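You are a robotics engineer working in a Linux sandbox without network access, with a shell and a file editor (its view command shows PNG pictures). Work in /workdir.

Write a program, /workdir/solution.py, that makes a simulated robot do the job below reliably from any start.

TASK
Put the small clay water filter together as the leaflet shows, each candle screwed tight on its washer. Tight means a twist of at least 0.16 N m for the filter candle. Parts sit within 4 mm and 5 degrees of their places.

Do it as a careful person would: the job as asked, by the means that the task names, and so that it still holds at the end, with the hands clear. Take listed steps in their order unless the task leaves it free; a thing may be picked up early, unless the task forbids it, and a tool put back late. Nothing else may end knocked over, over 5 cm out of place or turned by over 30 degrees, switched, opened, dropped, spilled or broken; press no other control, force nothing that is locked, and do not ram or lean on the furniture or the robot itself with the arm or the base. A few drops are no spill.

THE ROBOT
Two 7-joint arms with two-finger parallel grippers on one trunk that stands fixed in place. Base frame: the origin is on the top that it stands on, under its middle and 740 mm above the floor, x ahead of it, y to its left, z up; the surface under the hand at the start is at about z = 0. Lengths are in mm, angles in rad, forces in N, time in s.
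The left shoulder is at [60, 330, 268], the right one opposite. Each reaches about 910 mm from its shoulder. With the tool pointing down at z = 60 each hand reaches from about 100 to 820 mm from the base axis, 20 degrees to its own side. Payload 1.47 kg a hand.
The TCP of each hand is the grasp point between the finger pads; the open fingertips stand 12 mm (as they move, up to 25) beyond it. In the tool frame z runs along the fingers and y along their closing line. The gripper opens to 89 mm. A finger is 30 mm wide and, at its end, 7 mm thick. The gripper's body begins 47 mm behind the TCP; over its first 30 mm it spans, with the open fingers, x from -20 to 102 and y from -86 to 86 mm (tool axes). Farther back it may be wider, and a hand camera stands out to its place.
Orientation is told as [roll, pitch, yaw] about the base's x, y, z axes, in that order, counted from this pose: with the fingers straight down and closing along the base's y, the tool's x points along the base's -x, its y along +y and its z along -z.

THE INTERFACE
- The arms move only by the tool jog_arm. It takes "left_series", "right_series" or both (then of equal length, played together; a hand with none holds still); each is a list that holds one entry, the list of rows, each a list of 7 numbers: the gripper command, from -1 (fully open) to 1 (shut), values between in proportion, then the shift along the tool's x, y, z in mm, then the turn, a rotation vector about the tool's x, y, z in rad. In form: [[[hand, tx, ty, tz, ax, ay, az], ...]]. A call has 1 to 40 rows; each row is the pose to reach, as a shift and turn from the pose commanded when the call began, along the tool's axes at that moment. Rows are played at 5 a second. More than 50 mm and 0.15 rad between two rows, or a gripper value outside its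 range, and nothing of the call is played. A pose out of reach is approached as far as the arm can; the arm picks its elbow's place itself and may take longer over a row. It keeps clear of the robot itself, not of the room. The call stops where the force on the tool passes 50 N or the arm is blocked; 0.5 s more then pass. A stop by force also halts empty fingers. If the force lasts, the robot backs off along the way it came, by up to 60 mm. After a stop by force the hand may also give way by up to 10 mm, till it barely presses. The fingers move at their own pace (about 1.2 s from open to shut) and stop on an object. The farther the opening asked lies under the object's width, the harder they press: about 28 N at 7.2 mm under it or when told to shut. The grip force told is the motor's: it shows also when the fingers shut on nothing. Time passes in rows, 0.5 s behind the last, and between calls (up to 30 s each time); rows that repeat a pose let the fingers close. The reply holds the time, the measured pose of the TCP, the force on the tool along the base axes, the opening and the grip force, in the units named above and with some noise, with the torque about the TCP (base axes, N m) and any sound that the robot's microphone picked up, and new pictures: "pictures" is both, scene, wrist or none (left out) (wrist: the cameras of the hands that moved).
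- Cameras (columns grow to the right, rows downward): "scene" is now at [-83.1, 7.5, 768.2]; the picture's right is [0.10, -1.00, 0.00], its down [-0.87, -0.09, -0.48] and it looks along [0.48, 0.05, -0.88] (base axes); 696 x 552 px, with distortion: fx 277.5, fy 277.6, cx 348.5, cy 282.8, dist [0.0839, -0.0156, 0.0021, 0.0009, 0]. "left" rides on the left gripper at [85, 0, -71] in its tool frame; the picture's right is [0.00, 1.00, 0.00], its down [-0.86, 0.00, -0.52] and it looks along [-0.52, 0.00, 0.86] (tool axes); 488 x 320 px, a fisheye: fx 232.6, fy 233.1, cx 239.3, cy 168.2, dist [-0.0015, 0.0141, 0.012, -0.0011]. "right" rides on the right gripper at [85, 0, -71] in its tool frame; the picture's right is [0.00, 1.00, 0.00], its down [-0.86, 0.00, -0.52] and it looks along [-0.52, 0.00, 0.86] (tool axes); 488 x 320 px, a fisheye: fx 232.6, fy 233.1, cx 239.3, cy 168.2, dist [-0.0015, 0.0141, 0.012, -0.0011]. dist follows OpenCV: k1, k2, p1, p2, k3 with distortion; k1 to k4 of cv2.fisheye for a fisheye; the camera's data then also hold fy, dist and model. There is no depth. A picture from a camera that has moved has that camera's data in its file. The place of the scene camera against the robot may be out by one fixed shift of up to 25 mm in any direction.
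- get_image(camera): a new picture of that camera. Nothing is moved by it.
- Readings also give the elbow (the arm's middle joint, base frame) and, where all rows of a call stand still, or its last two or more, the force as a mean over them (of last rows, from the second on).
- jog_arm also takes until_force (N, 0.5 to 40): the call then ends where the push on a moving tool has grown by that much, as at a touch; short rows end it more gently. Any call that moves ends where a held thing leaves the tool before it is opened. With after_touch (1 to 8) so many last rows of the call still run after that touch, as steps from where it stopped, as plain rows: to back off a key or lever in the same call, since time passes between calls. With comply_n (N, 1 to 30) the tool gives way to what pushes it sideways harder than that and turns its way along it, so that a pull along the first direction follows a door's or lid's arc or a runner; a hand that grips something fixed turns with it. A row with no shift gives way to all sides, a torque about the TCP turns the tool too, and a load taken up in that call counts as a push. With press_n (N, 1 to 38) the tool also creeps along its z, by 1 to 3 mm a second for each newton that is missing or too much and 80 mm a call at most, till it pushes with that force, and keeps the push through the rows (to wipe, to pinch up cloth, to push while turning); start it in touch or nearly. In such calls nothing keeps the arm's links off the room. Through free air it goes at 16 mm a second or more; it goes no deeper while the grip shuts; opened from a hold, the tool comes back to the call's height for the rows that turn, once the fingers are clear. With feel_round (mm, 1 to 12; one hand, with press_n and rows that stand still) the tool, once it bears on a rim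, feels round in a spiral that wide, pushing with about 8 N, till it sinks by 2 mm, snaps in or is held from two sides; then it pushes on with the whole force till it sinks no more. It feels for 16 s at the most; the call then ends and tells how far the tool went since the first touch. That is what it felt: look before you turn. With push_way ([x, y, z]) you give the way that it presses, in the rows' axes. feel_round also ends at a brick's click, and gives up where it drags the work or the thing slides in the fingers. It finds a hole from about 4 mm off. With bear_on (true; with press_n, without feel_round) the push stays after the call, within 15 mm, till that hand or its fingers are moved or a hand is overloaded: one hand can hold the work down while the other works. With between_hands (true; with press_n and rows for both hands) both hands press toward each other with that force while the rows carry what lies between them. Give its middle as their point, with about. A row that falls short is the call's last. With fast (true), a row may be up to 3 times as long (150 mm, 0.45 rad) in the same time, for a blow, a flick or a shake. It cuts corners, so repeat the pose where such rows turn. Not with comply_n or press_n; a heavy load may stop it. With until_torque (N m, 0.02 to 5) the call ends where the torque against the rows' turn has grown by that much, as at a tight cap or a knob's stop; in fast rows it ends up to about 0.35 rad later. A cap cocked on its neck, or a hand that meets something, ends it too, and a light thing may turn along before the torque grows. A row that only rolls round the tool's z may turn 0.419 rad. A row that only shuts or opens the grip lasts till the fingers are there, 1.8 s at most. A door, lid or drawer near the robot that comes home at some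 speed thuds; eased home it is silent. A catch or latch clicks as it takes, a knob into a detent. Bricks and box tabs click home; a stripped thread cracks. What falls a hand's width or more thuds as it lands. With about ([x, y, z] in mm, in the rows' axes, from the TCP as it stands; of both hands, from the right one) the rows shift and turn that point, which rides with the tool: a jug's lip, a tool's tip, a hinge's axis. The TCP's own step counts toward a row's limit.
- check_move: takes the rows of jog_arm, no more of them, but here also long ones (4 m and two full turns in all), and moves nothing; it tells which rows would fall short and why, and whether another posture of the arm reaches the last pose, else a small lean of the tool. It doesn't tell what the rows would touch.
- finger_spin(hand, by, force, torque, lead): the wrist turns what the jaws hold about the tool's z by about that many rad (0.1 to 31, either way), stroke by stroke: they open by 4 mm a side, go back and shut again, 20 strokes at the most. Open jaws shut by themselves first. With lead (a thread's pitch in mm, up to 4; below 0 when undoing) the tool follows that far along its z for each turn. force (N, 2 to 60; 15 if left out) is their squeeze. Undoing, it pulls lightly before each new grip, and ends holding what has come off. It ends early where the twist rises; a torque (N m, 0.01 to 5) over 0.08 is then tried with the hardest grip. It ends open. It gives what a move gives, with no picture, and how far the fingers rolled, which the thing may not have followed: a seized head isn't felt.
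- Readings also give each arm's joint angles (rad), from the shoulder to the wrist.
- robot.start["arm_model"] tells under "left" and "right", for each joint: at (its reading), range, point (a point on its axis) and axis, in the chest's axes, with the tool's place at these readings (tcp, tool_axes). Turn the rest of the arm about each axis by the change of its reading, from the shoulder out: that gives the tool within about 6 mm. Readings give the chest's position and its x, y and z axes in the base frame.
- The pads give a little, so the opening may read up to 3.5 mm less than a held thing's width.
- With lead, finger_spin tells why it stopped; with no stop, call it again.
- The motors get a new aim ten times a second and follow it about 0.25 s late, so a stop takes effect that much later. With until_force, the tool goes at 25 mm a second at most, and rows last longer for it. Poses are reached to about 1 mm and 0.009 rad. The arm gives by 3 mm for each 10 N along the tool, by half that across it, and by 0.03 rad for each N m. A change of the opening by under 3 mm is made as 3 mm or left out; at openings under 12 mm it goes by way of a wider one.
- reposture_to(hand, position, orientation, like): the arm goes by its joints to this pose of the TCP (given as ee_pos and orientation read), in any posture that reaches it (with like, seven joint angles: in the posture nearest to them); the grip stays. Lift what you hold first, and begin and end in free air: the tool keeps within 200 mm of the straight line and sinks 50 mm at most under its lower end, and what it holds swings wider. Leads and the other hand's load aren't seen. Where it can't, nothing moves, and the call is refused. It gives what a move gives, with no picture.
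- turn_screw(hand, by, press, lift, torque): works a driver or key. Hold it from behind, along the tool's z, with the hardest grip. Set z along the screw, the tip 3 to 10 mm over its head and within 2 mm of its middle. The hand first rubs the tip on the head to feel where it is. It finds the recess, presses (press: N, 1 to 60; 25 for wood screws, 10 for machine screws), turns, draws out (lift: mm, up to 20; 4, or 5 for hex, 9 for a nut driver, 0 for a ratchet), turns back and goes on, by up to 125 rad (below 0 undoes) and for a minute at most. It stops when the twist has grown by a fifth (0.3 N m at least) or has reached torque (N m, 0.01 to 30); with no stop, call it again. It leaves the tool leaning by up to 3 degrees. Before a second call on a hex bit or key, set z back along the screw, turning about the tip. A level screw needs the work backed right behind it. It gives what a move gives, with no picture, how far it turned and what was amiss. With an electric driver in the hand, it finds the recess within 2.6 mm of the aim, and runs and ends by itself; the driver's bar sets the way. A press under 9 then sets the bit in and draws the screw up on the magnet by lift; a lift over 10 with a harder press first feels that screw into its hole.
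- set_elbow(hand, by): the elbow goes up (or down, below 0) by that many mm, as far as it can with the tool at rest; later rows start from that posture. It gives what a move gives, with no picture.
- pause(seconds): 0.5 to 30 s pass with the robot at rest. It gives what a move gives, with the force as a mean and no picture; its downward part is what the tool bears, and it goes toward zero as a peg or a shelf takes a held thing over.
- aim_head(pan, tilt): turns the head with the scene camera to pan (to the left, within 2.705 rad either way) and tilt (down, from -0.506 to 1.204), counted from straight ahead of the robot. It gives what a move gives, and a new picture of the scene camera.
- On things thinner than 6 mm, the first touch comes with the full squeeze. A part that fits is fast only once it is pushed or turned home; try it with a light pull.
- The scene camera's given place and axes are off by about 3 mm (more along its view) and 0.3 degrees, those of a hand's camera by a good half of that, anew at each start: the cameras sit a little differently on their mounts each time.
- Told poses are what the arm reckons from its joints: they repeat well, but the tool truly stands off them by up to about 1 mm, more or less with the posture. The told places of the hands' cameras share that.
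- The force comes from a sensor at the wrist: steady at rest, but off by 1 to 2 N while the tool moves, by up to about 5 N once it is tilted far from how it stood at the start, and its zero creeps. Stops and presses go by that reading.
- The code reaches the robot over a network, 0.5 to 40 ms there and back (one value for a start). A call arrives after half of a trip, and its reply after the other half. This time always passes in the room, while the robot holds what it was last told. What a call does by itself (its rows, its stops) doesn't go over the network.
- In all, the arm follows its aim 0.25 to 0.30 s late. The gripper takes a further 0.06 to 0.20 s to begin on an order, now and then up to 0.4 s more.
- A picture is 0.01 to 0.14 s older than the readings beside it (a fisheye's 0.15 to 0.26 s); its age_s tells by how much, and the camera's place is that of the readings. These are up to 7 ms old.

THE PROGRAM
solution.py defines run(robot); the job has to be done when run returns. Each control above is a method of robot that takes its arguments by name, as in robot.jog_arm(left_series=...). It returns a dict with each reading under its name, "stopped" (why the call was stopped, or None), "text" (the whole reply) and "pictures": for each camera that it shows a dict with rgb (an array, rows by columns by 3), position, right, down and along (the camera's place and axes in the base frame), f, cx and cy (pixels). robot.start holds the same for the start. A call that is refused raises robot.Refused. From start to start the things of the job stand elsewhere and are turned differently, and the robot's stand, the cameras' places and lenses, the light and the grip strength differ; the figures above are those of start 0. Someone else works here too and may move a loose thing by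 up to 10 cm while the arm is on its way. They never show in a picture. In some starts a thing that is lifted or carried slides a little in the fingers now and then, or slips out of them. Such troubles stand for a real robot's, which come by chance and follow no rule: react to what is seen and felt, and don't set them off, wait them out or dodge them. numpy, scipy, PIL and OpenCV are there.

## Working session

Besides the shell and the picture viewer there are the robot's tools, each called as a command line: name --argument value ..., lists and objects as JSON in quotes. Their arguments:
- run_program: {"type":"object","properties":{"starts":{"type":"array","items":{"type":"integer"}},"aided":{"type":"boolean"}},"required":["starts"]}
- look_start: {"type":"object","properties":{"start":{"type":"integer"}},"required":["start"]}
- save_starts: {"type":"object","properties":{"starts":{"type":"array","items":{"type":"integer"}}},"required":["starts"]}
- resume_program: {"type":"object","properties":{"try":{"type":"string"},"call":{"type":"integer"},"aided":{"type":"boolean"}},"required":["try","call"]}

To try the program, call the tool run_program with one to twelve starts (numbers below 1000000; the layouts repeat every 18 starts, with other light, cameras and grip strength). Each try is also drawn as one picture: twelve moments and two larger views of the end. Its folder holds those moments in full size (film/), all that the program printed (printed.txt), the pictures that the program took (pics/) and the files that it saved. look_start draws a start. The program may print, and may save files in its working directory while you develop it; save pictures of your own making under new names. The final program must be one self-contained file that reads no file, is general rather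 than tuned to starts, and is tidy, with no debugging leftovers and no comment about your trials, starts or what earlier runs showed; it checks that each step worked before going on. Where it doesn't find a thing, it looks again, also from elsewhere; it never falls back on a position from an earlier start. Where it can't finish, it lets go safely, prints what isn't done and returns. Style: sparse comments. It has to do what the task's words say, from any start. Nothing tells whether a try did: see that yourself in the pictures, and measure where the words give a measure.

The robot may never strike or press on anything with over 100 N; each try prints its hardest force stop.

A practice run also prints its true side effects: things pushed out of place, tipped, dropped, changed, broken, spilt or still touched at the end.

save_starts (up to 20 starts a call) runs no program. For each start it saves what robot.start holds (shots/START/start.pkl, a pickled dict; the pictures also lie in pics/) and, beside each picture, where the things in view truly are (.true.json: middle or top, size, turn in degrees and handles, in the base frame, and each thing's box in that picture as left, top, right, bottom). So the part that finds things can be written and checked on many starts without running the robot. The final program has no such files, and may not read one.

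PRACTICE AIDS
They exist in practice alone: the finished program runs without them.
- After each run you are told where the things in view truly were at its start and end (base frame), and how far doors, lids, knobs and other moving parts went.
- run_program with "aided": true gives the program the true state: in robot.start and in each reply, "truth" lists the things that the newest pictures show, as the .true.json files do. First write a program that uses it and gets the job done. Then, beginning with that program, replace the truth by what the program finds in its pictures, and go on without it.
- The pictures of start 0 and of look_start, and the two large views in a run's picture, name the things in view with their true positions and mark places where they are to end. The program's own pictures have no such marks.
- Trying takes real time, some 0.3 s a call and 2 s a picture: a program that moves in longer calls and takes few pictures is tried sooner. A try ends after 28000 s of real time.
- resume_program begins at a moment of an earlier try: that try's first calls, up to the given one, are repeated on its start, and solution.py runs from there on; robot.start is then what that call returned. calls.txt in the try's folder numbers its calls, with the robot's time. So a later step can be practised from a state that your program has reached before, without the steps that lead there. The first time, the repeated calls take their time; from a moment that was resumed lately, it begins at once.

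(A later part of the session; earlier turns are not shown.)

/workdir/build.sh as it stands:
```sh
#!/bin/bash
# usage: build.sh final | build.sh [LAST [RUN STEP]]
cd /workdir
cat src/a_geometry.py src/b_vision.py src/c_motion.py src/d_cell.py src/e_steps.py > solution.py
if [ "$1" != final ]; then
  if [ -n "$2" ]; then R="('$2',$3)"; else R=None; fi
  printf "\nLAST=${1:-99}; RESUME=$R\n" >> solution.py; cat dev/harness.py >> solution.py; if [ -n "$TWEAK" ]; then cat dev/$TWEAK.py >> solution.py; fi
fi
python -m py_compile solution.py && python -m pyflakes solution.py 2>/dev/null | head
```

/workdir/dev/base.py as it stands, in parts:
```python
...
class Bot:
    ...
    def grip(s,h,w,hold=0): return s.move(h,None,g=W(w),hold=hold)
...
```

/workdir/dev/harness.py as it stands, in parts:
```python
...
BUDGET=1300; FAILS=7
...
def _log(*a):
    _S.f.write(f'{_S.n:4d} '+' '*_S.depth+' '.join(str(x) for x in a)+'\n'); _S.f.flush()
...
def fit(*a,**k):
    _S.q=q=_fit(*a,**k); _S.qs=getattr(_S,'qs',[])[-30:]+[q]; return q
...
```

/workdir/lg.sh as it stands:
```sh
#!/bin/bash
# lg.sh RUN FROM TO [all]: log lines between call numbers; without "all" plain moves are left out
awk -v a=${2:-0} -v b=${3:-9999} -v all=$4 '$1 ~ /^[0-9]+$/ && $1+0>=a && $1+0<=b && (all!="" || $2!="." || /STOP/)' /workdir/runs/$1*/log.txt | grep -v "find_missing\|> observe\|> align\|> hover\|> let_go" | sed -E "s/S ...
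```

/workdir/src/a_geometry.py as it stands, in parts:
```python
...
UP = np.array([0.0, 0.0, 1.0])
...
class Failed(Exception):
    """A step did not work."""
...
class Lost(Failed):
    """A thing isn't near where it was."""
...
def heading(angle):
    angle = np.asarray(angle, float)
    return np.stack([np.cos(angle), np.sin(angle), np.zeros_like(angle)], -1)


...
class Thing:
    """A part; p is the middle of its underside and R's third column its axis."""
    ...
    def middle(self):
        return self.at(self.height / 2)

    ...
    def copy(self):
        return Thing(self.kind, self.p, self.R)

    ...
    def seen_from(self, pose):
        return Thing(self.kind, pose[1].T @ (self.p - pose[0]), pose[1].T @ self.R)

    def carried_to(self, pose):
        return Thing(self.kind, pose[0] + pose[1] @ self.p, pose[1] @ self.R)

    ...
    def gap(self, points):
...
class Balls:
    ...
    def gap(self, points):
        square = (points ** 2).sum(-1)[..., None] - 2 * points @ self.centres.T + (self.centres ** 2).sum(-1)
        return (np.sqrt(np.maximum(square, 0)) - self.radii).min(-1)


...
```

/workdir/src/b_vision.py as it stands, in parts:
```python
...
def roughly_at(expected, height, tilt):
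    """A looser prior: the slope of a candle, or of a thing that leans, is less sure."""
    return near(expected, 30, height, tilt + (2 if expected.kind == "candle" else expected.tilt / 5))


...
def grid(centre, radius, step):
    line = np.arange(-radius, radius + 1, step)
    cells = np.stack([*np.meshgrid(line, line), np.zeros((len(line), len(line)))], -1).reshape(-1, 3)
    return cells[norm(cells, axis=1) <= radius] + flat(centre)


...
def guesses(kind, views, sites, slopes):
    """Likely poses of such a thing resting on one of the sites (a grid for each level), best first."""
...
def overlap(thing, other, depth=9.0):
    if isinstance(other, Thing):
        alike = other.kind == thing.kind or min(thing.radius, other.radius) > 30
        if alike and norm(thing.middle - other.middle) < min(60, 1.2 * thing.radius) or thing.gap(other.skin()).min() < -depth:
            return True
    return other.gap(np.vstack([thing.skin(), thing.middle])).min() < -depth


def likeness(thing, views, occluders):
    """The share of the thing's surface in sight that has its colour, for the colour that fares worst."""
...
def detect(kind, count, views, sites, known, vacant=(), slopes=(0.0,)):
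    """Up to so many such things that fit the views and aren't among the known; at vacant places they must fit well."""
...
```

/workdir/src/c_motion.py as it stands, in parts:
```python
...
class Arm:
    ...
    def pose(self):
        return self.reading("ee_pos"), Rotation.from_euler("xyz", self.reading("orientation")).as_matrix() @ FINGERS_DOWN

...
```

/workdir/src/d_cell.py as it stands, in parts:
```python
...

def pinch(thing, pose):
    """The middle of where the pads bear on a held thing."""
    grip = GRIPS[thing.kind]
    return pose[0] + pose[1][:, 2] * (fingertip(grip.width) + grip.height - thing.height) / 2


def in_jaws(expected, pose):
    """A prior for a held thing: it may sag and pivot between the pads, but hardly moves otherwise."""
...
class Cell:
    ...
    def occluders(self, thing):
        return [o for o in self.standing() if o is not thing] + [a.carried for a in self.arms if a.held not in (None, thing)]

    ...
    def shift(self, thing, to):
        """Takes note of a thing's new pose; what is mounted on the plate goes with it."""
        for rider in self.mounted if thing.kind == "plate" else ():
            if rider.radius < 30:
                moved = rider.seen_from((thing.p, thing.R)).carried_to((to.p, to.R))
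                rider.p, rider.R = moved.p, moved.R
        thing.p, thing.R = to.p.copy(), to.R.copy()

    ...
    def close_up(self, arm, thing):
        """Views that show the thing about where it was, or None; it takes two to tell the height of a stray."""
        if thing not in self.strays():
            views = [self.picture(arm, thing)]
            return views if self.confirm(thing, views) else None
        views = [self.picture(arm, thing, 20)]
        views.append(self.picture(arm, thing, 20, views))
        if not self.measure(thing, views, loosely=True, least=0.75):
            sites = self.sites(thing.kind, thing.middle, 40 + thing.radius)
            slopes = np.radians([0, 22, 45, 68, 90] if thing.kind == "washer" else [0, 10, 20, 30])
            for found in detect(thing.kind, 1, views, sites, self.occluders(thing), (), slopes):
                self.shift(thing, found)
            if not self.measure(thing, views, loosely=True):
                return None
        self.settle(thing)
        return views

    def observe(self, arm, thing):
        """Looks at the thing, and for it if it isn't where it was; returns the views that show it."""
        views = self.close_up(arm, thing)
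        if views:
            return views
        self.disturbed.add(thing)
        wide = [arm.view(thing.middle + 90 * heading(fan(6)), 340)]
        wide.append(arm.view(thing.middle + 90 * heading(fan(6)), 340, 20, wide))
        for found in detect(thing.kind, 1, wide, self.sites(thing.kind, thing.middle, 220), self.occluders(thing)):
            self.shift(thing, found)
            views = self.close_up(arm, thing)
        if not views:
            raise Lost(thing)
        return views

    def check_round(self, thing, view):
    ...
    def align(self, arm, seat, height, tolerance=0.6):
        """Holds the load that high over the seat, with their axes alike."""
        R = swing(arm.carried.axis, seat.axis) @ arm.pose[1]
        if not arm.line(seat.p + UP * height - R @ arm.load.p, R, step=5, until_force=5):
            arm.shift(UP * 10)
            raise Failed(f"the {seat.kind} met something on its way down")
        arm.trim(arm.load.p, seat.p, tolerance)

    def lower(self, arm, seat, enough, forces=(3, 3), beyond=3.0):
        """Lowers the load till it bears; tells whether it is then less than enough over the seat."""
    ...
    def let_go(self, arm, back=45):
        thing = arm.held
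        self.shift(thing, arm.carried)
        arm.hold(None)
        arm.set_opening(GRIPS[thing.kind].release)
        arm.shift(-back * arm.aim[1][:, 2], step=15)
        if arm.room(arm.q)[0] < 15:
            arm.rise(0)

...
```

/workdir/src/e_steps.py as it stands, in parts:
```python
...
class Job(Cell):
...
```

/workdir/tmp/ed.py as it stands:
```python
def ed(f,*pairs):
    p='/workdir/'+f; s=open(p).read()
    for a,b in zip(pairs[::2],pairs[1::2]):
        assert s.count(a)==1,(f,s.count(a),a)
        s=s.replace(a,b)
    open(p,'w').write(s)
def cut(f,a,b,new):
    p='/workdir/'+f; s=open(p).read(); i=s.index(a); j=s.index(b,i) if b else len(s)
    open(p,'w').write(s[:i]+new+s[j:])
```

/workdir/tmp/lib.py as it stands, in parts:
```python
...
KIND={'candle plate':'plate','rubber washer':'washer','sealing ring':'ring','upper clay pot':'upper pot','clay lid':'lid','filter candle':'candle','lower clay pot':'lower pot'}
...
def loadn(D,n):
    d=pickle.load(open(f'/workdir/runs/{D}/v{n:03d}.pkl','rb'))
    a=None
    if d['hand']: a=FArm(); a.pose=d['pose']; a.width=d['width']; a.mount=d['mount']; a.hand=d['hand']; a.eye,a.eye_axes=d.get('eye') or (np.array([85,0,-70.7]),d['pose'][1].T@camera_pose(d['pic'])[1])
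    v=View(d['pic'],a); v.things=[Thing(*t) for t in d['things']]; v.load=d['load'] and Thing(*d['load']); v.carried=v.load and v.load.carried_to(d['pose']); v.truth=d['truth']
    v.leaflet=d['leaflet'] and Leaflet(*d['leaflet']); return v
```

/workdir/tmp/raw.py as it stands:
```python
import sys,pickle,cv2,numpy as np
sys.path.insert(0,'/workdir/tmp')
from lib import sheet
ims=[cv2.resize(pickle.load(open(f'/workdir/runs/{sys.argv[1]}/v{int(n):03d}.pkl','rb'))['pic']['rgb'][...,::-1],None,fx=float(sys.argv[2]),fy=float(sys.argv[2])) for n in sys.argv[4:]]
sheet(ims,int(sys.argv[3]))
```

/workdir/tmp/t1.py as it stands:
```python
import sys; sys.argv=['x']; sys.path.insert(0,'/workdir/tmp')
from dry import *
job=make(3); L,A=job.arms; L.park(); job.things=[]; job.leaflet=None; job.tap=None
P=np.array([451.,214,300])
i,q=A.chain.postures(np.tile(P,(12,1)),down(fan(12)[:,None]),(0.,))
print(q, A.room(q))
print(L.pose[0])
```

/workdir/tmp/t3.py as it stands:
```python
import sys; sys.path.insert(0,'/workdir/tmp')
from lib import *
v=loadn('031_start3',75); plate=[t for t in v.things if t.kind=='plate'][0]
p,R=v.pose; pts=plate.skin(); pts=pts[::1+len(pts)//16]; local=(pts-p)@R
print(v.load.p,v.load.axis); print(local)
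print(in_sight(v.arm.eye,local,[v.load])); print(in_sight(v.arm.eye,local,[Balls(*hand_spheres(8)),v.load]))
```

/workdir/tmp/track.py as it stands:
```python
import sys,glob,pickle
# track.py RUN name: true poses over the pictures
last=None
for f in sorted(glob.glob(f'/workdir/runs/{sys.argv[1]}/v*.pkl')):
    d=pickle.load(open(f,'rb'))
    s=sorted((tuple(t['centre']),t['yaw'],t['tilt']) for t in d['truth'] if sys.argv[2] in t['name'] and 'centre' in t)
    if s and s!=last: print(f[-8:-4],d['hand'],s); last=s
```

```bash
cd /workdir && cat tmp/t_lean.py | head -30; W=170 ./lg.sh 054_start348 105 740 | grep -v 'find_missing' | head -60; python tmp/track.py 054_start348 'candle plate' | head -20
```

```text
import sys,pickle,numpy as np,types,time
src=''.join(open(f'/workdir/src/{n}.py').read() for n in 'a_geometry b_vision c_motion d_cell e_steps'.split())
exec(src)
np.set_printoptions(precision=1,suppress=True)
def load(run,n):
    d=pickle.load(open(f'/workdir/runs/{run}/v{n:03d}.pkl','rb'))
    arm=types.SimpleNamespace(pose=d['pose'],eye=d['eye'][0],eye_axes=d['eye'][1],width=d['width'],mount=d['mount'])
    return View(d['pic'],arm),d
for run,ns in (('047_start314',(41,42)),('047_start314',(54,55)),('047_start122',(46,47)),('047_start122',(68,69))):
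    (a,d),(b,_)=load(run,ns[0]),load(run,ns[1])
    things=[Thing(*t) for t in d['things']]; plate=next(t for t in things if t.kind=='plate')
    w=min([t for t in things if t.kind=='washer'],key=lambda t:norm(t.p[:2]-[455,212]))
    occ=[t for t in things if t is not w]
    t0=time.time()
    sites=[grid(w.middle,58,3)+UP*l for l in (0,12,17,161)]
    f=detect('washer',1,[a,b],sites,occ,(),np.radians([0,22,45,68,90]))
    for x in f: print(x.middle,x.tilt,fit(x,[a,b],roughly_at(x,6,3),occ,(16,9,5,3,2)),x.middle,x.tilt,likeness(x,[a,b],occ))
    print(run,len(f),time.time()-t0,[(t['centre'],t['tilt']) for t in d['truth'] if 'washer' in t['name']])
 105 ! observe Lost the plate isn't where it was
 105 > search <plate [153.9 -37.9 27.] tilt 0.0>
 105 > hunt [plate]
 186 = measure True q0.90 [v47,v48] <candle [460. 235.1 33.8] tilt 89.6> err[1. 1.1 -0.2] tt90 ty-90.0
 186 > place_plate
 186 > pick L <plate [821.2 146.7 14.8] tilt 0.3>
 186 = approach [739.2 146.7 39.3] z[0. 0. -10.] x[0. 10. 0.] cost 0.0 q[0.3 1. 0. 0.8 0. 1.3 1.8]
 193 = measure False q0.09 [v49,v50] <plate [821.2 146.7 14.8] tilt 0.3> err[602.2 160.7 -40.2] tt26 ty50.0 yaw 0.0 []
 193 = measure False q0.09 [v49,v50] <plate [821.2 146.7 14.8] tilt 0.3> err[602.2 160.7 -40.2] tt26 ty50.0 yaw 0.0 []
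 199 ! observe Lost the plate isn't where it was
 199 ! pick Lost the plate isn't where it was
 199 ! place_plate Lost the plate isn't where it was
 199 > recover the plate isn't where it was 2
 199 > search <plate [821.2 146.7 14.8] tilt 0.3>
 199 > hunt [plate]
 327 ! hunt Failed can't find the plate
 327 > place_plate
 327 > hunt [plate]
 454 ! hunt Failed can't find the plate
 454 ! place_plate Failed can't find the plate
 454 > recover can't find the plate 3
 454 > place_plate
 454 > hunt [plate]
 580 ! hunt Failed can't find the plate
 580 ! place_plate Failed can't find the plate
 580 > recover can't find the plate 4
 580 > place_plate
 580 > hunt [plate]
 681 > pick R <plate [219.4 -12.6 47.3] tilt 5.8>
 681 = approach [261.6 -85.2 63.5] z[-0.6 0.8 -9.9] x[8.7 5. -0.1] cost 0.0 q[0.8 -0.4 0. 2.7 0.1 0.8 0.2]
 689 = measure True q0.97 [v183,v184] <plate [219.3 -13.1 54.9] tilt 25.9> err[0.3 0.9 -0.1] tt26 ty50.0 yaw 22.9 [0, 1, 2]
 689 = approach [230.4 56.2 104.] z[-2.9 3.3 -9.] x[-9.6 -0.5 2.9] cost 0.0 q[0.9 -0.2 0. 2.5 0.6 0.9 -2.6]
 692 = measure True q0.98 [v183,v184,v185] <plate [219.3 -13.1 54.9] tilt 26.1> err[0.3 0.9 -0.1] tt26 ty50.0 yaw 22.9 [0, 1, 2]
 695 > ease_out
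 700 = measure True q0.80 [v186] <lower pot [371.5 81.3 84.1] tilt 0.0> err[0.4 0.3 -0.9] tt0 ty45.0
 700 = approach [332.8 153. 191.2] z[0. 0. -10.] x[-8.8 -4.7 -0.] cost 0.0 q[1.1 0.3 0. 1.7 -0. 1.2 -2.6]
 703 = check_load q0.90/0.90 v187 mid [0.4 -81.4 24.1] axis [-0.1 -0.7 -57.3] err[0.1 0.5 0.5] tt1 ty79.0
 705 . jog r t989 [333.1 153.6 187.7] w 4.3 g 25.7 F [-0.4 -0.4 1.6] Mz -0.03 q7 -2.56 force': 3} STOP 10
 705 = lower True off [-0.1 0.4 0.3]
 713 = measure True q0.97 [v188,v189] <plate [371.9 81.9 163.4] tilt 0.2> err[0.9 -0.1 -0.6] tt0 ty79.0 yaw 49.0 [0, 1, 2]
 713 #### step 3 call 713 cpu 143
 713 > place_washer 0
 713 > pick R <washer [277. -247.2 21.] tilt 0.0>
 713 = approach [276.9 -247.3 40.3] z[-1.3 -1.3 -9.8] x[7. 7. -1.8] cost 0.5 q[0.4 -0.5 0. 2.8 -0.1 1. -0.3]
 718 = measure True q0.93 [v190] <washer [276.2 -247.1 21.1] tilt 0.0> err[0.2 -0.1 0.1] tt0 ty45.0
 718 = approach [276.1 -247.2 40.5] z[-1.3 -1.3 -9.8] x[-7. -7. 1.8] cost 0.5 q[0.4 -0.5 0. 2.8 -0.1 1. 2.8]
 721 = measure True q0.97 [v190,v191] <washer [276.3 -247.1 21.6] tilt 0.0> err[0.3 -0.1 0.6] tt0 ty45.0
 724 > ease_out
 729 = measure True q0.91 [v192] <plate [371.6 81.6 164.] tilt 0.0> err[0.6 -0.4 0.] tt0 ty79.0 yaw 49.1 [0, 1, 2]
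 729 = approach [399. 113.1 190.2] z[-0. -1.8 -9.8] x[0. -9.8 1.8] cost 0.7 q[1. 0.4 0. 1.4 -0.1 1.4 2.6]
 732 = check_load q0.90/0.90 v193 mid [-4.1 0.1 18.2] axis [12.7 0.2 -55.9] err[-0.2 0.9 0.1] tt2 ty90.0
 732 = measure True q0.83 [v192,v193] <plate [371.5 81.6 164.] tilt 0.0> err[0.5 -0.4 0.] tt0 ty79.0 yaw 49.0 [0, 1, 2]
 734 . jog r t1031 [399.6 114. 188.7] w 33.9 g 13.3 F [-0.6 0.1 1.7] Mz -0.01 q7 2.56 force': 1.5} STOP 18
 734 = lower False off [0.3 0.4 7.]
v000 None [((117.0, -145.0, 27.0), 45.0, 0)]
v022 right [((219.0, -14.0, 55.0), 50.0, 26)]
v186 right [((423.0, 17.0, 242.0), 81.0, 1)]
v187 right [((371.0, 81.0, 209.0), 79.0, 1)]
v188 right [((371.0, 82.0, 164.0), 79.0, 0)]
v213 left [((371.0, 83.0, 164.0), 73.0, 0)]
v218 left [((371.0, 80.0, 164.0), 61.0, 0)]
v223 right [((373.0, 82.0, 164.0), 58.0, 0)]
v226 right [((372.0, 82.0, 164.0), 45.0, 0)]
```

```bash
cd /workdir && python tmp/raw.py 054_start348 1.3 2 22 23 24 25; cat dev/t1.py dev/t3.py | head -70
```

```text
# forced mishaps
FAILS=14; BUDGET=1700
_done=set()
def _once(k):
    if k in _done: return False
    _done.add(k); _log('#### FORCED',k); return True
def _drop(arm):
    o=arm.opening; arm.set_opening(GRIPS[arm.held.kind].release); arm.set_opening(o)
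_pick=Cell.pick
def _p(s,arm,thing):
    g=GRIPS['ring']
    if thing.kind=='ring' and _once('shallow ring'): GRIPS['ring']=g._replace(height=25.5)
    try: _pick(s,arm,thing)
    finally: GRIPS['ring']=g
    if thing.kind in('candle','lid','washer') and _S.step in (3,7,12) and _once('drop '+thing.kind): _drop(arm)
Cell.pick=_p
_bring=Cell.bring
def _b(s,arm,*a,**k):
    r=_bring(s,arm,*a,**k)
    if _S.step==4 and _once('washer over plate'): arm.shift(np.array([3.,2,-15])); _drop(arm)
    return r
Cell.bring=_b

_ji2=Job.__init__
def _j3(s,robot):
    now=robot.r.start; _ji2(s,robot); s.reply=now
    for a in s.arms: a.aim=a.pose
    a=s.arms[1]; ring=s.the('ring'); a.opening=4
    a.hold(ring,Thing('ring',flat(ring.p)+UP*(a.pose[0][2]-23.5))); s.disturbed.add(ring); a.shut_to=11.5
Job.__init__=_j3
```

View /workdir/tmp/v.png

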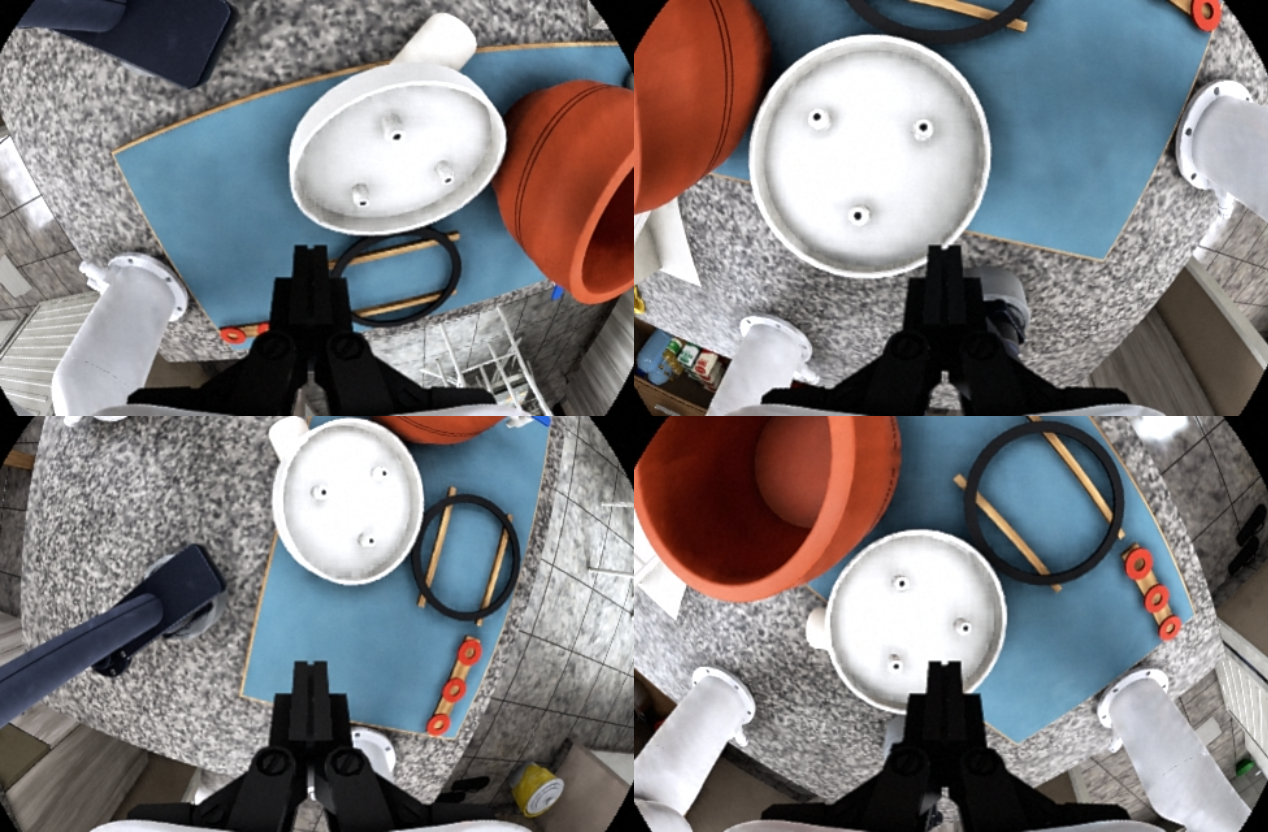

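```bash
cd /workdir && cat > tmp/t_st.py <<'EOF'
import sys; sys.path.insert(0,'/workdir/tmp')
from lib import *
def trial(run,ns,kind,radius,slopes,levels=(0,12)):
    V=[loadn(run,n) for n in ns]
    things=V[0].things; t=next(x for x in things if x.kind==kind); occ=[x for x in things if x is not t]
    sites=[grid(t.middle,radius,7)+UP*l for l in levels]
    t0=time.time(); G=guesses(kind,V,sites,np.radians(slopes))
    print(run,ns,kind,'truth',[(x['centre'],x['tilt']) for x in V[0].truth+V[1].truth if KIND.get(x['name'])==kind][:1],f'{time.time()-t0:.1f}s')
    for s,g in G[:4]:
        ov=[o.kind for o in occ if o.gap(g.middle)<260 and overlap(g,o,15)]
        m0,t0_=g.middle.copy(),g.tilt
        q=fit(g,V,roughly_at(g,3,2),occ,(12,7,4,3))
        print(f'  {s:.2f}',m0,f'{t0_:.0f}',ov,'->',f'q{q:.2f} l{likeness(g,V,occ):.2f}',g.middle,f'{g.tilt:.0f}',[o.kind for o in occ if overlap(g,o)])
    print('  detect',[(f.middle,f.tilt) for f in detect(kind,1,V,sites,occ,(),np.radians(slopes))])
if __name__=='__main__':
    trial('054_start348',(22,23),'plate',124,[0,10,20,30])
    trial('054_start348',(24,25),'plate',220,[0,10,20,30,45,65,90])
    trial('054_start356',(96,97),'upper pot',126,[0,10,20,30,45,65,90])
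    trial('054_start356',(98,99),'upper pot',260,[0,10,20,30,45,65,90])
EOF
python tmp/t_st.py;  python tmp/raw.py 054_start356 1.0 2 96 97 98 99
```

```text
054_start348 (22, 23) plate truth [([219.0, -14.0, 55.0], 26)] 0.3s
  0.78 [214.14  13.12  41.32] 10 [] -> q0.37 l0.93 [205.8    8.53  49.93] 3 ['candle']
  0.69 [204.45 -19.75  66.89] 30 [] -> q0.42 l0.89 [213.45 -14.78  57.96] 22 []
  0.59 [204.82  53.    66.89] 30 [] -> q0.34 l0.85 [201.63  49.06  62.69] 28 []
  0.58 [183.89  -0.88  15.  ] 0 [] -> q0.28 l0.91 [193.46  -3.67  17.56] 1 ['candle']
  detect []
054_start348 (24, 25) plate truth [([219.0, -14.0, 55.0], 26)] 1.9s
  0.86 [214.98  -5.53  54.76] 20 [] -> q0.97 l0.98 [219.35 -13.22  55.62] 26 []
  0.76 [213.89 -19.88  15.  ] 0 [] -> q0.70 l0.98 [216.13 -13.87  20.9 ] 0 ['candle']
  0.72 [242.18 -31.67  94.29] 65 [] -> q0.34 l0.86 [234.34 -30.43  91.37] 53 []
  0.63 [183.67   1.12  82.29] 65 [] -> q0.24 l0.92 [189.25   0.74  83.11] 59 []
  detect [(array([219.35, -13.22,  55.62]), np.float64(25.666257989298042))]
054_start356 (96, 97) upper pot truth [([399.0, 317.0, 98.0], 90)] 0.7s
  0.62 [510.39 310.05  98.  ] 90 [] -> q0.00 l0.52 [510.39 310.05  98.  ] 90 []
  0.57 [466.86 281.29  96.39] 20 [] -> q0.08 l0.77 [467.49 286.6   97.08] 19 []
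  0.54 [404.89 310.55  86.  ] 90 [] -> q0.60 l0.95 [397.69 312.4   87.71] 93 []
  0.51 [474.89 317.05  58.5 ] 0 [] -> q0.10 l0.56 [464.15 308.78  58.03] 1 []
  detect [(array([397.63, 310.67,  86.15]), np.float64(91.84264070528555))]
054_start356 (98, 99) upper pot truth [([399.0, 317.0, 98.0], 90)] 1.3s
  0.80 [394.07 316.05  72.54] 10 [] -> q0.64 l0.99 [392.64 310.97  74.13] 21 []
  0.69 [378.95 354.48  98.  ] 90 [] -> q0.54 l0.63 [385.85 340.64  95.86] 83 []
  0.67 [398.04 300.76 114.67] 65 [] -> q0.31 l0.70 [394.77 307.24 115.96] 61 []
  0.64 [538.93 330.05 114.18] 45 [] -> q0.20 l0.67 [544.02 337.2  114.23] 43 []
  detect [(array([392.64, 310.97,  74.13]), np.float64(20.852066866986068))]
```

View /workdir/tmp/v.png

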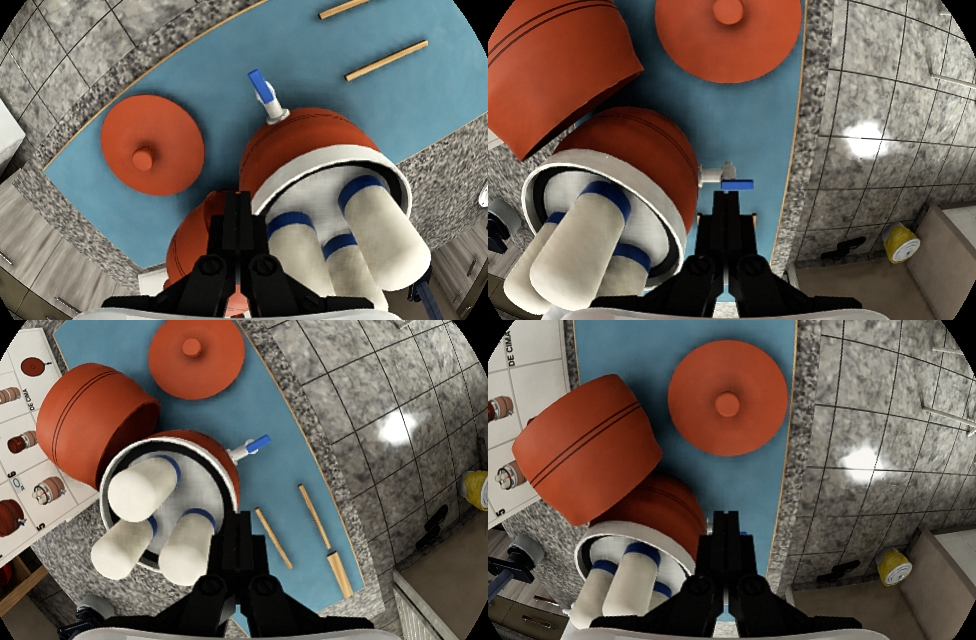

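```bash
cd /workdir && cat > tmp/e2.py <<'EOF'
import sys; sys.path.insert(0,'tmp')
from ed import ed
ed('src/d_cell.py','''            slopes = np.radians([0, 22, 45, 68, 90] if thing.kind == "washer" else [0, 10, 20, 30])
            for found in detect(thing.kind, 1, views, sites, self.occluders(thing), (), slopes):
''','''            for found in detect(thing.kind, 1, views, sites, self.occluders(thing), (), leans(thing.kind)):
''','''        for found in detect(thing.kind, 1, wide, self.sites(thing.kind, thing.middle, 220), self.occluders(thing)):
            self.shift(thing, found)
            views = self.close_up(arm, thing)
        if not views:
            raise Lost(thing)
        return views
''','''        sites = self.sites(thing.kind, thing.middle, 220)
        for slopes in ((0.0,), leans(thing.kind)):
            for found in detect(thing.kind, 1, wide, sites, self.occluders(thing), (), slopes):
                self.shift(thing, found)
                views = self.close_up(arm, thing)
                if views:
                    return views
        raise Lost(thing)
''','''def pinch(thing, pose):''','''def leans(kind):
    """The slopes at which to look for such a thing after a fall."""
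    return np.radians([0, 22, 45, 68, 90] if kind == "washer" else [0, 10, 20, 30, 45])


def pinch(thing, pose):''')
ed('src/e_steps.py','''        thing = arm.held
        self.align(arm, seat, height)
        if not self.lower(arm, seat, 3.5, forces=(4, 4), beyond=9):
            arm.shift(UP * 25)
            raise Failed(f"the {thing.kind} doesn't go home")
        self.let_go(arm)
''','''        """Lets the load go where it bears; should that be on the rim, it is taken up again in a fresh grip."""
        thing = arm.held
        self.align(arm, seat, height)
        self.lower(arm, seat, 3.5, forces=(4, 4), beyond=9)
        self.let_go(arm)
''')
EOF
python tmp/e2.py; cat > dev/t4.py <<'EOF'

FAILS=10; BUDGET=1500
_done=set()
_sd=Job.set_down
def _sd2(s,arm,seat,h):
    k=(seat.kind,)
    if k not in _done:
        _done.add(k); a=(s.reply['time_s']*7)%6.28; _log('#### FORCED',k,a)
        off=Thing(seat.kind,seat.p+heading(a)*(5.5 if seat.kind=='upper pot' else 7))
        thing=arm.held; _sd(s,arm,off,h); s.shift(thing,seat); return
    _sd(s,arm,seat,h)
Job.set_down=_sd2
EOF
TWEAK=t4 ./build.sh 99 054_start356 11; grep '#### step 11' runs/054_start3*/log.txt; grep -c REFUSED runs/054_start3*/log.txt
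```

```text
runs/054_start340/log.txt: 558 #### step 11 call 558 cpu 85
runs/054_start342/log.txt: 501 #### step 11 call 501 cpu 74
runs/054_start343/log.txt: 500 #### step 11 call 500 cpu 64
runs/054_start344/log.txt: 601 #### step 11 call 601 cpu 101
runs/054_start345/log.txt: 548 #### step 11 call 548 cpu 77
runs/054_start346/log.txt: 493 #### step 11 call 493 cpu 73
runs/054_start347/log.txt: 495 #### step 11 call 495 cpu 69
runs/054_start348/log.txt:1099 #### step 11 call 1099 cpu 187
runs/054_start349/log.txt: 524 #### step 11 call 524 cpu 76
runs/054_start350/log.txt: 483 #### step 11 call 483 cpu 70
runs/054_start356/log.txt: 577 #### step 11 call 577 cpu 97
runs/054_start359/log.txt: 546 #### step 11 call 546 cpu 83
runs/054_start340/log.txt:2
runs/054_start342/log.txt:3
runs/054_start343/log.txt:0
runs/054_start344/log.txt:0
runs/054_start345/log.txt:0
runs/054_start346/log.txt:0
runs/054_start347/log.txt:2
runs/054_start348/log.txt:0
runs/054_start349/log.txt:3
runs/054_start350/log.txt:0
runs/054_start356/log.txt:3
runs/054_start359/log.txt:2
```

```bash
cd /workdir && awk '$1<577' runs/054_start356/log.txt | grep -c REFUSED; sed -n '572,577p' runs/054_start356/calls.txt | cut -c1-100; W=100 ./lg.sh 054_start356 574 579 all; ./build.sh 99 054_start356 11
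```

```text
3
572 983.4 s reposture_to
573 984.5 s pause
574 984.5 s get_image
575 986.0 s jog_arm
576 987.8 s reposture_to
577 989.2 s reposture_to
 575 . rep l t983 [328.9 168.4 254.9] w 56.1 g 0.1 F [0.4 -0.7 0.4] Mz 0.07 q7 0.96 
 577 = find_ring q0.95 <ring [452.8 167.3 163.9] tilt 0.4> err[-1.2 -0.7 -0.1] tt0 ty62.0
 577 #### step 11 call 577 cpu 97
 577 > stack upper pot <plate [453.2 169. 164.] tilt 0.0> 17 112 13
 577 > pick L <upper pot [473.8 561.9 70.5] tilt 0.0>
 577 = approach [529.4 506.3 122.] z[1.1 -1.1 -9.9] x[7.1 7.1 -0.] cost 0.0 q[-0.4 0.1 0. 2.1 0.2 1.
 578 . jog l t986 [328.9 168.4 254.5] w 39.9 g 0.1 F [0.2 -0.6 0.] Mz 0.05 q7 0.96 
 579 . rep l t988 [370.5 333.6 307.1] w 39.9 g 0.1 F [0. -0.7 0.1] Mz 0.04 q7 0.88 
```

resume_program --try "054_start356" --call 574 --aided true

```text
start 356: the program ran to its end; ended at 1103 s after 93 calls; force stops 0; side effects: none; picture: runs/055_start356/film.png
truly, at the start (base frame, mm): candle plate middle [435.0, -170.0, 27.0], turned 90.0 degrees; rubber washer middle [620.0, -242.0, 21.0], turned 90.0 degrees; rubber washer middle [620.0, -186.0, 21.0], turned 90.0 degrees; rubber washer middle [620.0, -130.0, 21.0], turned 90.0 degrees; sealing ring middle [575.0, -15.0, 23.0], turned 90.0 degrees; upper clay pot middle [474.0, 562.0, 71.0], turned 160.0 degrees; clay lid middle [575.0, 355.0, 35.0], turned 90.0 degrees; filter candle middle [641.0, 742.0, 22.0], turned -74.0 degrees; filter candle middle [660.0, 478.0, 34.0], turned 179.0 degrees; filter candle middle [425.0, 383.0, 34.0], turned 144.0 degrees; lower clay pot middle [486.0, 170.0, 85.0], turned 90.0 degrees; filter leaflet middle [223.0, 445.0, 133.0], turned 89.0 degrees; filter board middle [505.0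, 170.0, 10.0], turned 90.0 degrees
truly, at the end (base frame, mm): candle plate middle [454.0, 168.0, 164.0], turned 92.0 degrees; upper clay pot middle [453.0, 169.0, 225.0], turned -38.0 degrees; clay lid middle [455.0, 170.0, 299.0], turned 60.0 degrees; filter leaflet middle [223.0, 445.0, 133.0], turned 90.0 degrees
the lid slipped out of the hand; trying again
The filter is put together.
```

```bash
cd /workdir && W=170 ./lg.sh 055_start356 577 700 | grep -v '= approach'; TWEAK=t4 ./build.sh 99 054_start346 11
```

```text
 577 #### step 11 call 577 cpu 1
 577 > stack upper pot <plate [453.2 169. 164.] tilt 0.0> 17 112 13
 577 > pick L <upper pot [473.8 561.9 70.5] tilt 0.0>
 582 = measure True q0.98 [v86] <upper pot [474.1 561.2 70.7] tilt 0.1> err[0.1 -0.8 -0.3] tt0 ty159.0
 585 = measure True q0.98 [v86,v87] <upper pot [474.3 561.5 70.6] tilt 0.3> err[0.3 -0.5 -0.4] tt0 ty159.0
 588 > ease_out
 593 = measure True q0.73 [v88] <plate [453.3 170. 164.] tilt 0.0> err[-0.7 0. 0.] tt0 ty92.0 yaw -59.6 []
 596 = check_load q0.70/0.70 v89 mid [-1.4 -83.7 49.6] axis [0.9 6.5 -56.9] err[-0.9 0.2 4.4] tt2 ty-36.0
 597 > set_down L <upper pot [453.7 169.6 224.5] tilt 0.0> 17
 599 . jog l t1008 [414.7 236.7 293.6] w 7.6 g 28.4 F [-0.4 1.8 -4.6] Mz 0.0 q7 -2.31 force': 4} STOP 6
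 600 . jog l t1009 [414.7 236.7 293.6] w 7.6 g 27.7 F [-0.5 1.9 -4.5] Mz 0.0 q7 -2.31 force': 4} STOP 2
 600 = lower False off [-0.4 0.2 10.1]
 608 = measure True q0.86 [v90,v91] <upper pot [452.9 168.7 224.3] tilt 0.2> err[-0.1 -0.3 -0.7] tt0 ty-38.0
 608 = measure True q0.79 [v90,v91] <lower pot [454.1 170.1 84.4] tilt 0.1> err[0.1 -0.5 -0.6] tt0 ty89.0
 608 #### step 12 call 608 cpu 4
 608 > stack lid <upper pot [452.9 168.7 224.5] tilt 0.0> 109 45 8
 608 > pick L <lid [573.9 354.8 35.] tilt 0.0>
 613 = measure True q0.95 [v92] <lid [574.5 354.6 34.8] tilt 0.0> err[-0.5 -0.4 -0.2] tt0 ty90.0
 616 = measure True q0.98 [v92,v93] <lid [574.4 354.6 34.6] tilt 0.0> err[-0.6 -0.4 -0.4] tt0 ty90.0
 619 > ease_out
 620 . jog l t1036 [574.5 354.8 94.] w 0.0 g 1.0 F [0.1 -0.5 0.2] Mz 0.0 q7 2.29 STOP stopped in row 3 (left hand): the held thing left the tool; the comman 
 620 ! pick Failed the lid slipped out of the hand
 620 ! stack Failed the lid slipped out of the hand
 620 > recover the lid slipped out of the hand 1
 627 = measure True q0.97 [v94,v95] <lid [573. 355. 34.6] tilt 0.1> err[0. -0. -0.4] tt0 ty90.0
 627 > stack lid <upper pot [452.9 168.7 224.5] tilt 0.0> 109 45 8
 627 > pick L <lid [573. 355. 35.] tilt 0.0>
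 631 = measure True q0.95 [v96] <lid [572.5 354.7 34.8] tilt 0.0> err[-0.5 -0.3 -0.2] tt0 ty90.0
 634 = measure True q0.98 [v96,v97] <lid [572.6 354.8 34.6] tilt 0.0> err[-0.4 -0.2 -0.4] tt0 ty90.0
 637 > ease_out
 641 = measure True q0.83 [v98] <upper pot [452. 169.5 224.5] tilt 0.0> err[-1. 0.5 -0.5] tt0 ty-38.0
 644 = check_load q0.87/0.87 v99 mid [5. 0.2 31.7] axis [-1. 0.4 -57.3] err[-0.9 1.3 -0.6] tt0 ty60.0
 644 > set_down L <lid [453. 169.4 298.] tilt 0.0> 12
 646 . jog l t1069 [452.3 173.7 331.1] w 30.9 g 27.7 F [0.2 -0.5 -1.4] Mz 0.01 q7 -0.93 force': 4} STOP 8
 646 = lower True off [0.3 -0.4 1.3]
 654 = measure True q0.91 [v100,v101] <lid [454.1 167.6 298.9] tilt 0.1> err[0.1 -0.4 -0.1] tt0 ty60.0
 654 = measure True q0.90 [v100,v101] <lower pot [454.2 169.7 84.5] tilt 0.1> err[0.2 -0.9 -0.5] tt0 ty89.0
 654 > take_hold L <lid [454.1 167.6 298.] tilt 0.0>
 658 > set_down L <lid [454.2 169.7 298.] tilt 0.0> 3
 660 . jog l t1089 [454.9 169.7 327.3] w 30.9 g 28.4 F [0.1 -0.4 0.2] Mz -0.01 q7 1.16 force': 4} STOP 5
 660 = lower True off [0.4 0.3 0.2]
 668 = measure True q0.78 [v102,v103] <lid [454.5 169.7 298.2] tilt 0.1> err[-0.5 -0.3 -0.8] tt0 ty60.0
 668 = measure True q0.89 [v102,v103] <lower pot [454.1 169.9 84.5] tilt 0.1> err[0.1 -0.7 -0.5] tt0 ty89.0
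 668 > withdraw
 670 #### end cpu 11
```

resume_program --try "054_start346" --call 493 --aided true

```text
start 346: the program ran to its end; ended at 1078 s after 143 calls; force stops 0; side effects: none; picture: runs/056_start346/film.png
truly, at the start (base frame, mm): candle plate middle [117.0, -145.0, 27.0], turned 45.0 degrees; rubber washer middle [197.0, -327.0, 21.0], turned 45.0 degrees; rubber washer middle [236.0, -287.0, 21.0], turned 45.0 degrees; rubber washer middle [276.0, -247.0, 21.0], turned 45.0 degrees; sealing ring middle [325.0, -134.0, 23.0], turned 45.0 degrees; upper clay pot middle [660.0, 408.0, 71.0], turned -47.0 degrees; clay lid middle [587.0, 127.0, 35.0], turned 45.0 degrees; filter candle middle [797.0, 211.0, 34.0], turned 33.0 degrees; filter candle middle [765.0, 277.0, 34.0], turned 117.0 degrees; filter candle middle [457.0, 199.0, 34.0], turned -123.0 degrees; filter leaflet middle [417.0, 445.0, 133.0], turned 45.0 degrees; yellow t-shirt middle [324.0, 660.0, 32.0], its own corners (two of the hem, then the upper outer ends) [[383.0, 607.0, 1.0], [326.0, 653.0, 1.0], [358.0, 765.0, 1.0], [308.0, 567.0, 1.0]], the middle of its top edge [280.0, 736.0, 5.0], 20% lying open
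truly, at the end (base frame, mm): candle plate middle [370.0, 82.0, 164.0], turned -75.0 degrees; upper clay pot middle [371.0, 81.0, 225.0], turned -63.0 degrees; clay lid middle [373.0, 82.0, 299.0], turned 0.0 degrees; filter leaflet middle [417.0, 445.0, 133.0], turned 45.0 degrees
the upper pot sits askew; trying again
the lid sits askew; trying again
The filter is put together.
```

```bash
cd /workdir && W=170 ./lg.sh 056_start346 493 700 | grep -v '= approach\|ease_out' | head -48; cat > tmp/t_cl.py <<'EOF'
import sys; sys.path.insert(0,'/workdir/tmp')
from lib import *
for run,n in (('054_start356',89),('055_start356',89),('053_start338',96)):
    v=loadn(run,n); pose=v.pose; occ=[t for t in v.things]
    tr=next(np.array(x['centre']) for x in v.truth if x['name']=='upper clay pot')
    t0=v.carried; pivot=pinch(t0,pose); R=pose[1]; taken=t0.seen_from((pivot,R))
    for z in (0,8,15):
        t=taken.carried_to((pivot+R@[0,0,z],R)); out=[]
        for it in range(3):
            q=fit(t,[v],in_jaws(t,pose),occ,(14,8,5,3,2)); out.append(f'q{q:.2f} {t.middle-tr} t{t.tilt:.1f}')
        print(run,z,*out)
EOF
python tmp/t_cl.py
```

```text
 493 #### step 11 call 493 cpu 1
 493 > stack upper pot <plate [371.9 81.2 164.] tilt 0.0> 17 112 13
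 493 > pick L <upper pot [660.4 408.9 70.5] tilt 0.0>
 497 = measure True q0.97 [v71] <upper pot [660.5 408.5 70.7] tilt 0.2> err[0.5 0.5 -0.3] tt0 ty-47.0
 500 = measure True q0.98 [v71,v72] <upper pot [660.7 408.5 70.9] tilt 0.1> err[0.7 0.5 -0.1] tt0 ty-47.0
 507 = measure True q0.82 [v73] <plate [372.5 81.2 164.] tilt 0.0> err[0.5 0.2 0.] tt0 ty-75.0 yaw -105.3 []
 510 = check_load q0.79/0.79 v74 mid [-1. -84.6 39.4] axis [0.4 8.8 -56.6] err[0.5 0.7 0.] tt1 ty89.0
 512 #### FORCED ('upper pot',) 2.679999999999567
 512 > set_down L <upper pot [367.2 83.6 224.5] tilt 0.0> 17
 515 . jog l t913 [289.7 82.8 289.5] w 8.4 g 28.3 F [0.6 -1. -4.7] Mz -0.04 q7 -0.85 force': 4} STOP 5
 516 . jog l t914 [289.3 82.8 289.5] w 8.4 g 27.8 F [1.3 -1. -4.3] Mz -0.07 q7 -0.85 force': 4} STOP 3
 516 = lower False off [0. 0.3 13.4]
 524 = measure True q0.83 [v75,v76] <upper pot [371.2 81.5 231.3] tilt 5.0> err[1.2 -0.5 -0.7] tt5 ty88.0
 524 ! stack Failed the upper pot sits askew
 524 > recover the upper pot sits askew 1
 524 > stack upper pot <plate [372.5 81.2 164.] tilt 0.0> 17 112 13
 524 > pick L <upper pot [371.2 81.5 231.3] tilt 5.0>
 528 = measure True q0.90 [v77] <upper pot [370.8 81.7 231.4] tilt 5.1> err[0.8 -0.3 -0.6] tt5 ty88.0
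 531 = measure True q0.86 [v77,v78] <upper pot [370.8 81.9 231.2] tilt 5.1> err[0.8 -0.1 -0.8] tt5 ty88.0
 539 = measure True q0.95 [v79] <plate [370.5 81.1 164.] tilt 0.0> err[0.5 0.1 0.] tt0 ty-75.0 yaw -105.3 []
 542 = check_load q0.78/0.78 v80 mid [0.7 86.3 37.3] axis [0.4 -9.9 -56.4] err[0.7 1. 0.4] tt0 ty-62.0
 543 > set_down L <upper pot [371.7 81.1 224.5] tilt 0.0> 17
 545 . jog l t958 [392.3 4.7 276.] w 7.6 g 28.2 F [0.3 -0.8 -4.6] Mz -0.01 q7 -2.19 force': 4} STOP 12
 545 = lower True off [0.1 0.4 0.5]
 554 = measure True q0.87 [v81,v82] <upper pot [371.9 80.5 224.1] tilt 0.4> err[0.9 0.5 -0.9] tt0 ty-62.0
 554 = measure True q0.87 [v81,v82] <lower pot [372.8 81.5 84.3] tilt 0.2> err[1.3 -0.8 -0.7] tt0 ty44.0
 554 #### step 12 call 554 cpu 8
 554 > stack lid <upper pot [371.9 80.5 224.5] tilt 0.0> 109 45 8
 554 > pick L <lid [588. 128.1 35.] tilt 0.0>
 559 = measure True q0.95 [v83] <lid [587.7 127.2 34.9] tilt 0.0> err[0.7 0.2 -0.1] tt0 ty45.0
 562 = measure True q0.98 [v83,v84] <lid [587.7 127.4 34.5] tilt 0.1> err[0.7 0.4 -0.5] tt0 ty45.0
 570 = measure True q0.86 [v85] <upper pot [370.9 79.5 224.5] tilt 0.0> err[-0.1 -0.5 -0.5] tt0 ty-62.0
 573 = check_load q0.80/0.80 v86 mid [-0.7 0.3 29.6] axis [0.9 -0.4 -57.3] err[0.7 -1.2 -0.1] tt0 ty-15.0
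 573 #### FORCED ('lid',) 3.9599999999995426
 573 > set_down L <lid [367.1 75.3 298.] tilt 0.0> 12
 578 . jog l t1003 [368.2 75.4 336.2] w 31.9 g 27.9 F [-0.2 -0.7 -2.4] Mz -0.01 q7 1.47 force': 4} STOP 4
 579 . jog l t1005 [368.1 75.6 335.4] w 31.9 g 27.8 F [-0.2 -0.9 -1.8] Mz 0.0 q7 1.47 force': 4} STOP 4
 579 = lower False off [0.9 -0.2 7.7]
 587 = measure True q0.88 [v87,v88] <lid [368.3 76.1 303.3] tilt 2.8> err[0.3 0.1 -0.7] tt3 ty-15.0
 587 ! stack Failed the lid sits askew
 587 > recover the lid sits askew 1
 587 > stack lid <upper pot [370.9 79.5 224.5] tilt 0.0> 109 45 8
 587 > pick L <lid [368.3 76.1 303.3] tilt 2.8>
 592 = measure True q0.95 [v89] <lid [368.2 76.3 303.5] tilt 2.8> err[0.2 0.3 -0.5] tt3 ty-15.0
 595 = measure True q0.91 [v89,v90] <lid [368.3 76.3 303.6] tilt 2.9> err[0.3 0.3 -0.4] tt3 ty-15.0
 602 = measure True q0.89 [v91] <upper pot [371.5 80.6 224.5] tilt 0.0> err[0.5 0.6 -0.5] tt0 ty-62.0
 605 = check_load q0.84/0.84 v92 mid [-0.5 1.3 29.5] axis [0.4 -3. -57.2] err[-0.6 -0.3 -0.3] tt1 ty0.0
 605 > set_down L <lid [371.7 80.5 298.] tilt 0.0> 12
054_start356 0 q0.67 [-0.65 -0.6   2.16] t3.4 q0.92 [-0.77 -0.31 -0.4 ] t2.8 q0.92 [-0.79 -0.29 -0.43] t2.8
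054_start356 8 q0.92 [-0.74 -0.29 -0.45] t2.7 q0.92 [-0.79 -0.24 -0.4 ] t2.7 q0.91 [-0.8  -0.23 -0.39] t2.7
054_start356 15 q0.92 [-0.68 -0.28 -0.63] t2.6 q0.92 [-0.78 -0.23 -0.42] t2.7 q0.91 [-0.8  -0.22 -0.38] t2.7
055_start356 0 q0.70 [-0.93  0.19  4.36] t2.6 q0.93 [-0.72  0.61 -0.11] t2.5 q0.94 [-0.69  0.68 -0.21] t2.5
055_start356 8 q0.94 [-0.71  0.57 -0.15] t2.5 q0.94 [-0.66  0.67 -0.23] t2.5 q0.94 [-0.67  0.68 -0.23] t2.5
055_start356 15 q0.94 [-0.6   0.59 -0.39] t2.4 q0.94 [-0.66  0.67 -0.26] t2.5 q0.94 [-0.66  0.68 -0.24] t2.5
053_start338 0 q0.82 [-0.03 -0.58 -0.1 ] t1.2 q0.79 [-0.11 -0.7   0.11] t1.2 q0.77 [-0.13 -0.71  0.13] t1.2
053_start338 8 q0.83 [-0.01 -0.51 -0.27] t1.1 q0.79 [-0.11 -0.68  0.05] t1.2 q0.77 [-0.12 -0.71  0.12] t1.2
053_start338 15 q0.83 [-0.04 -0.34 -0.54] t1.1 q0.80 [-0.13 -0.65  0.02] t1.2 q0.78 [-0.14 -0.7   0.11] t1.2
```

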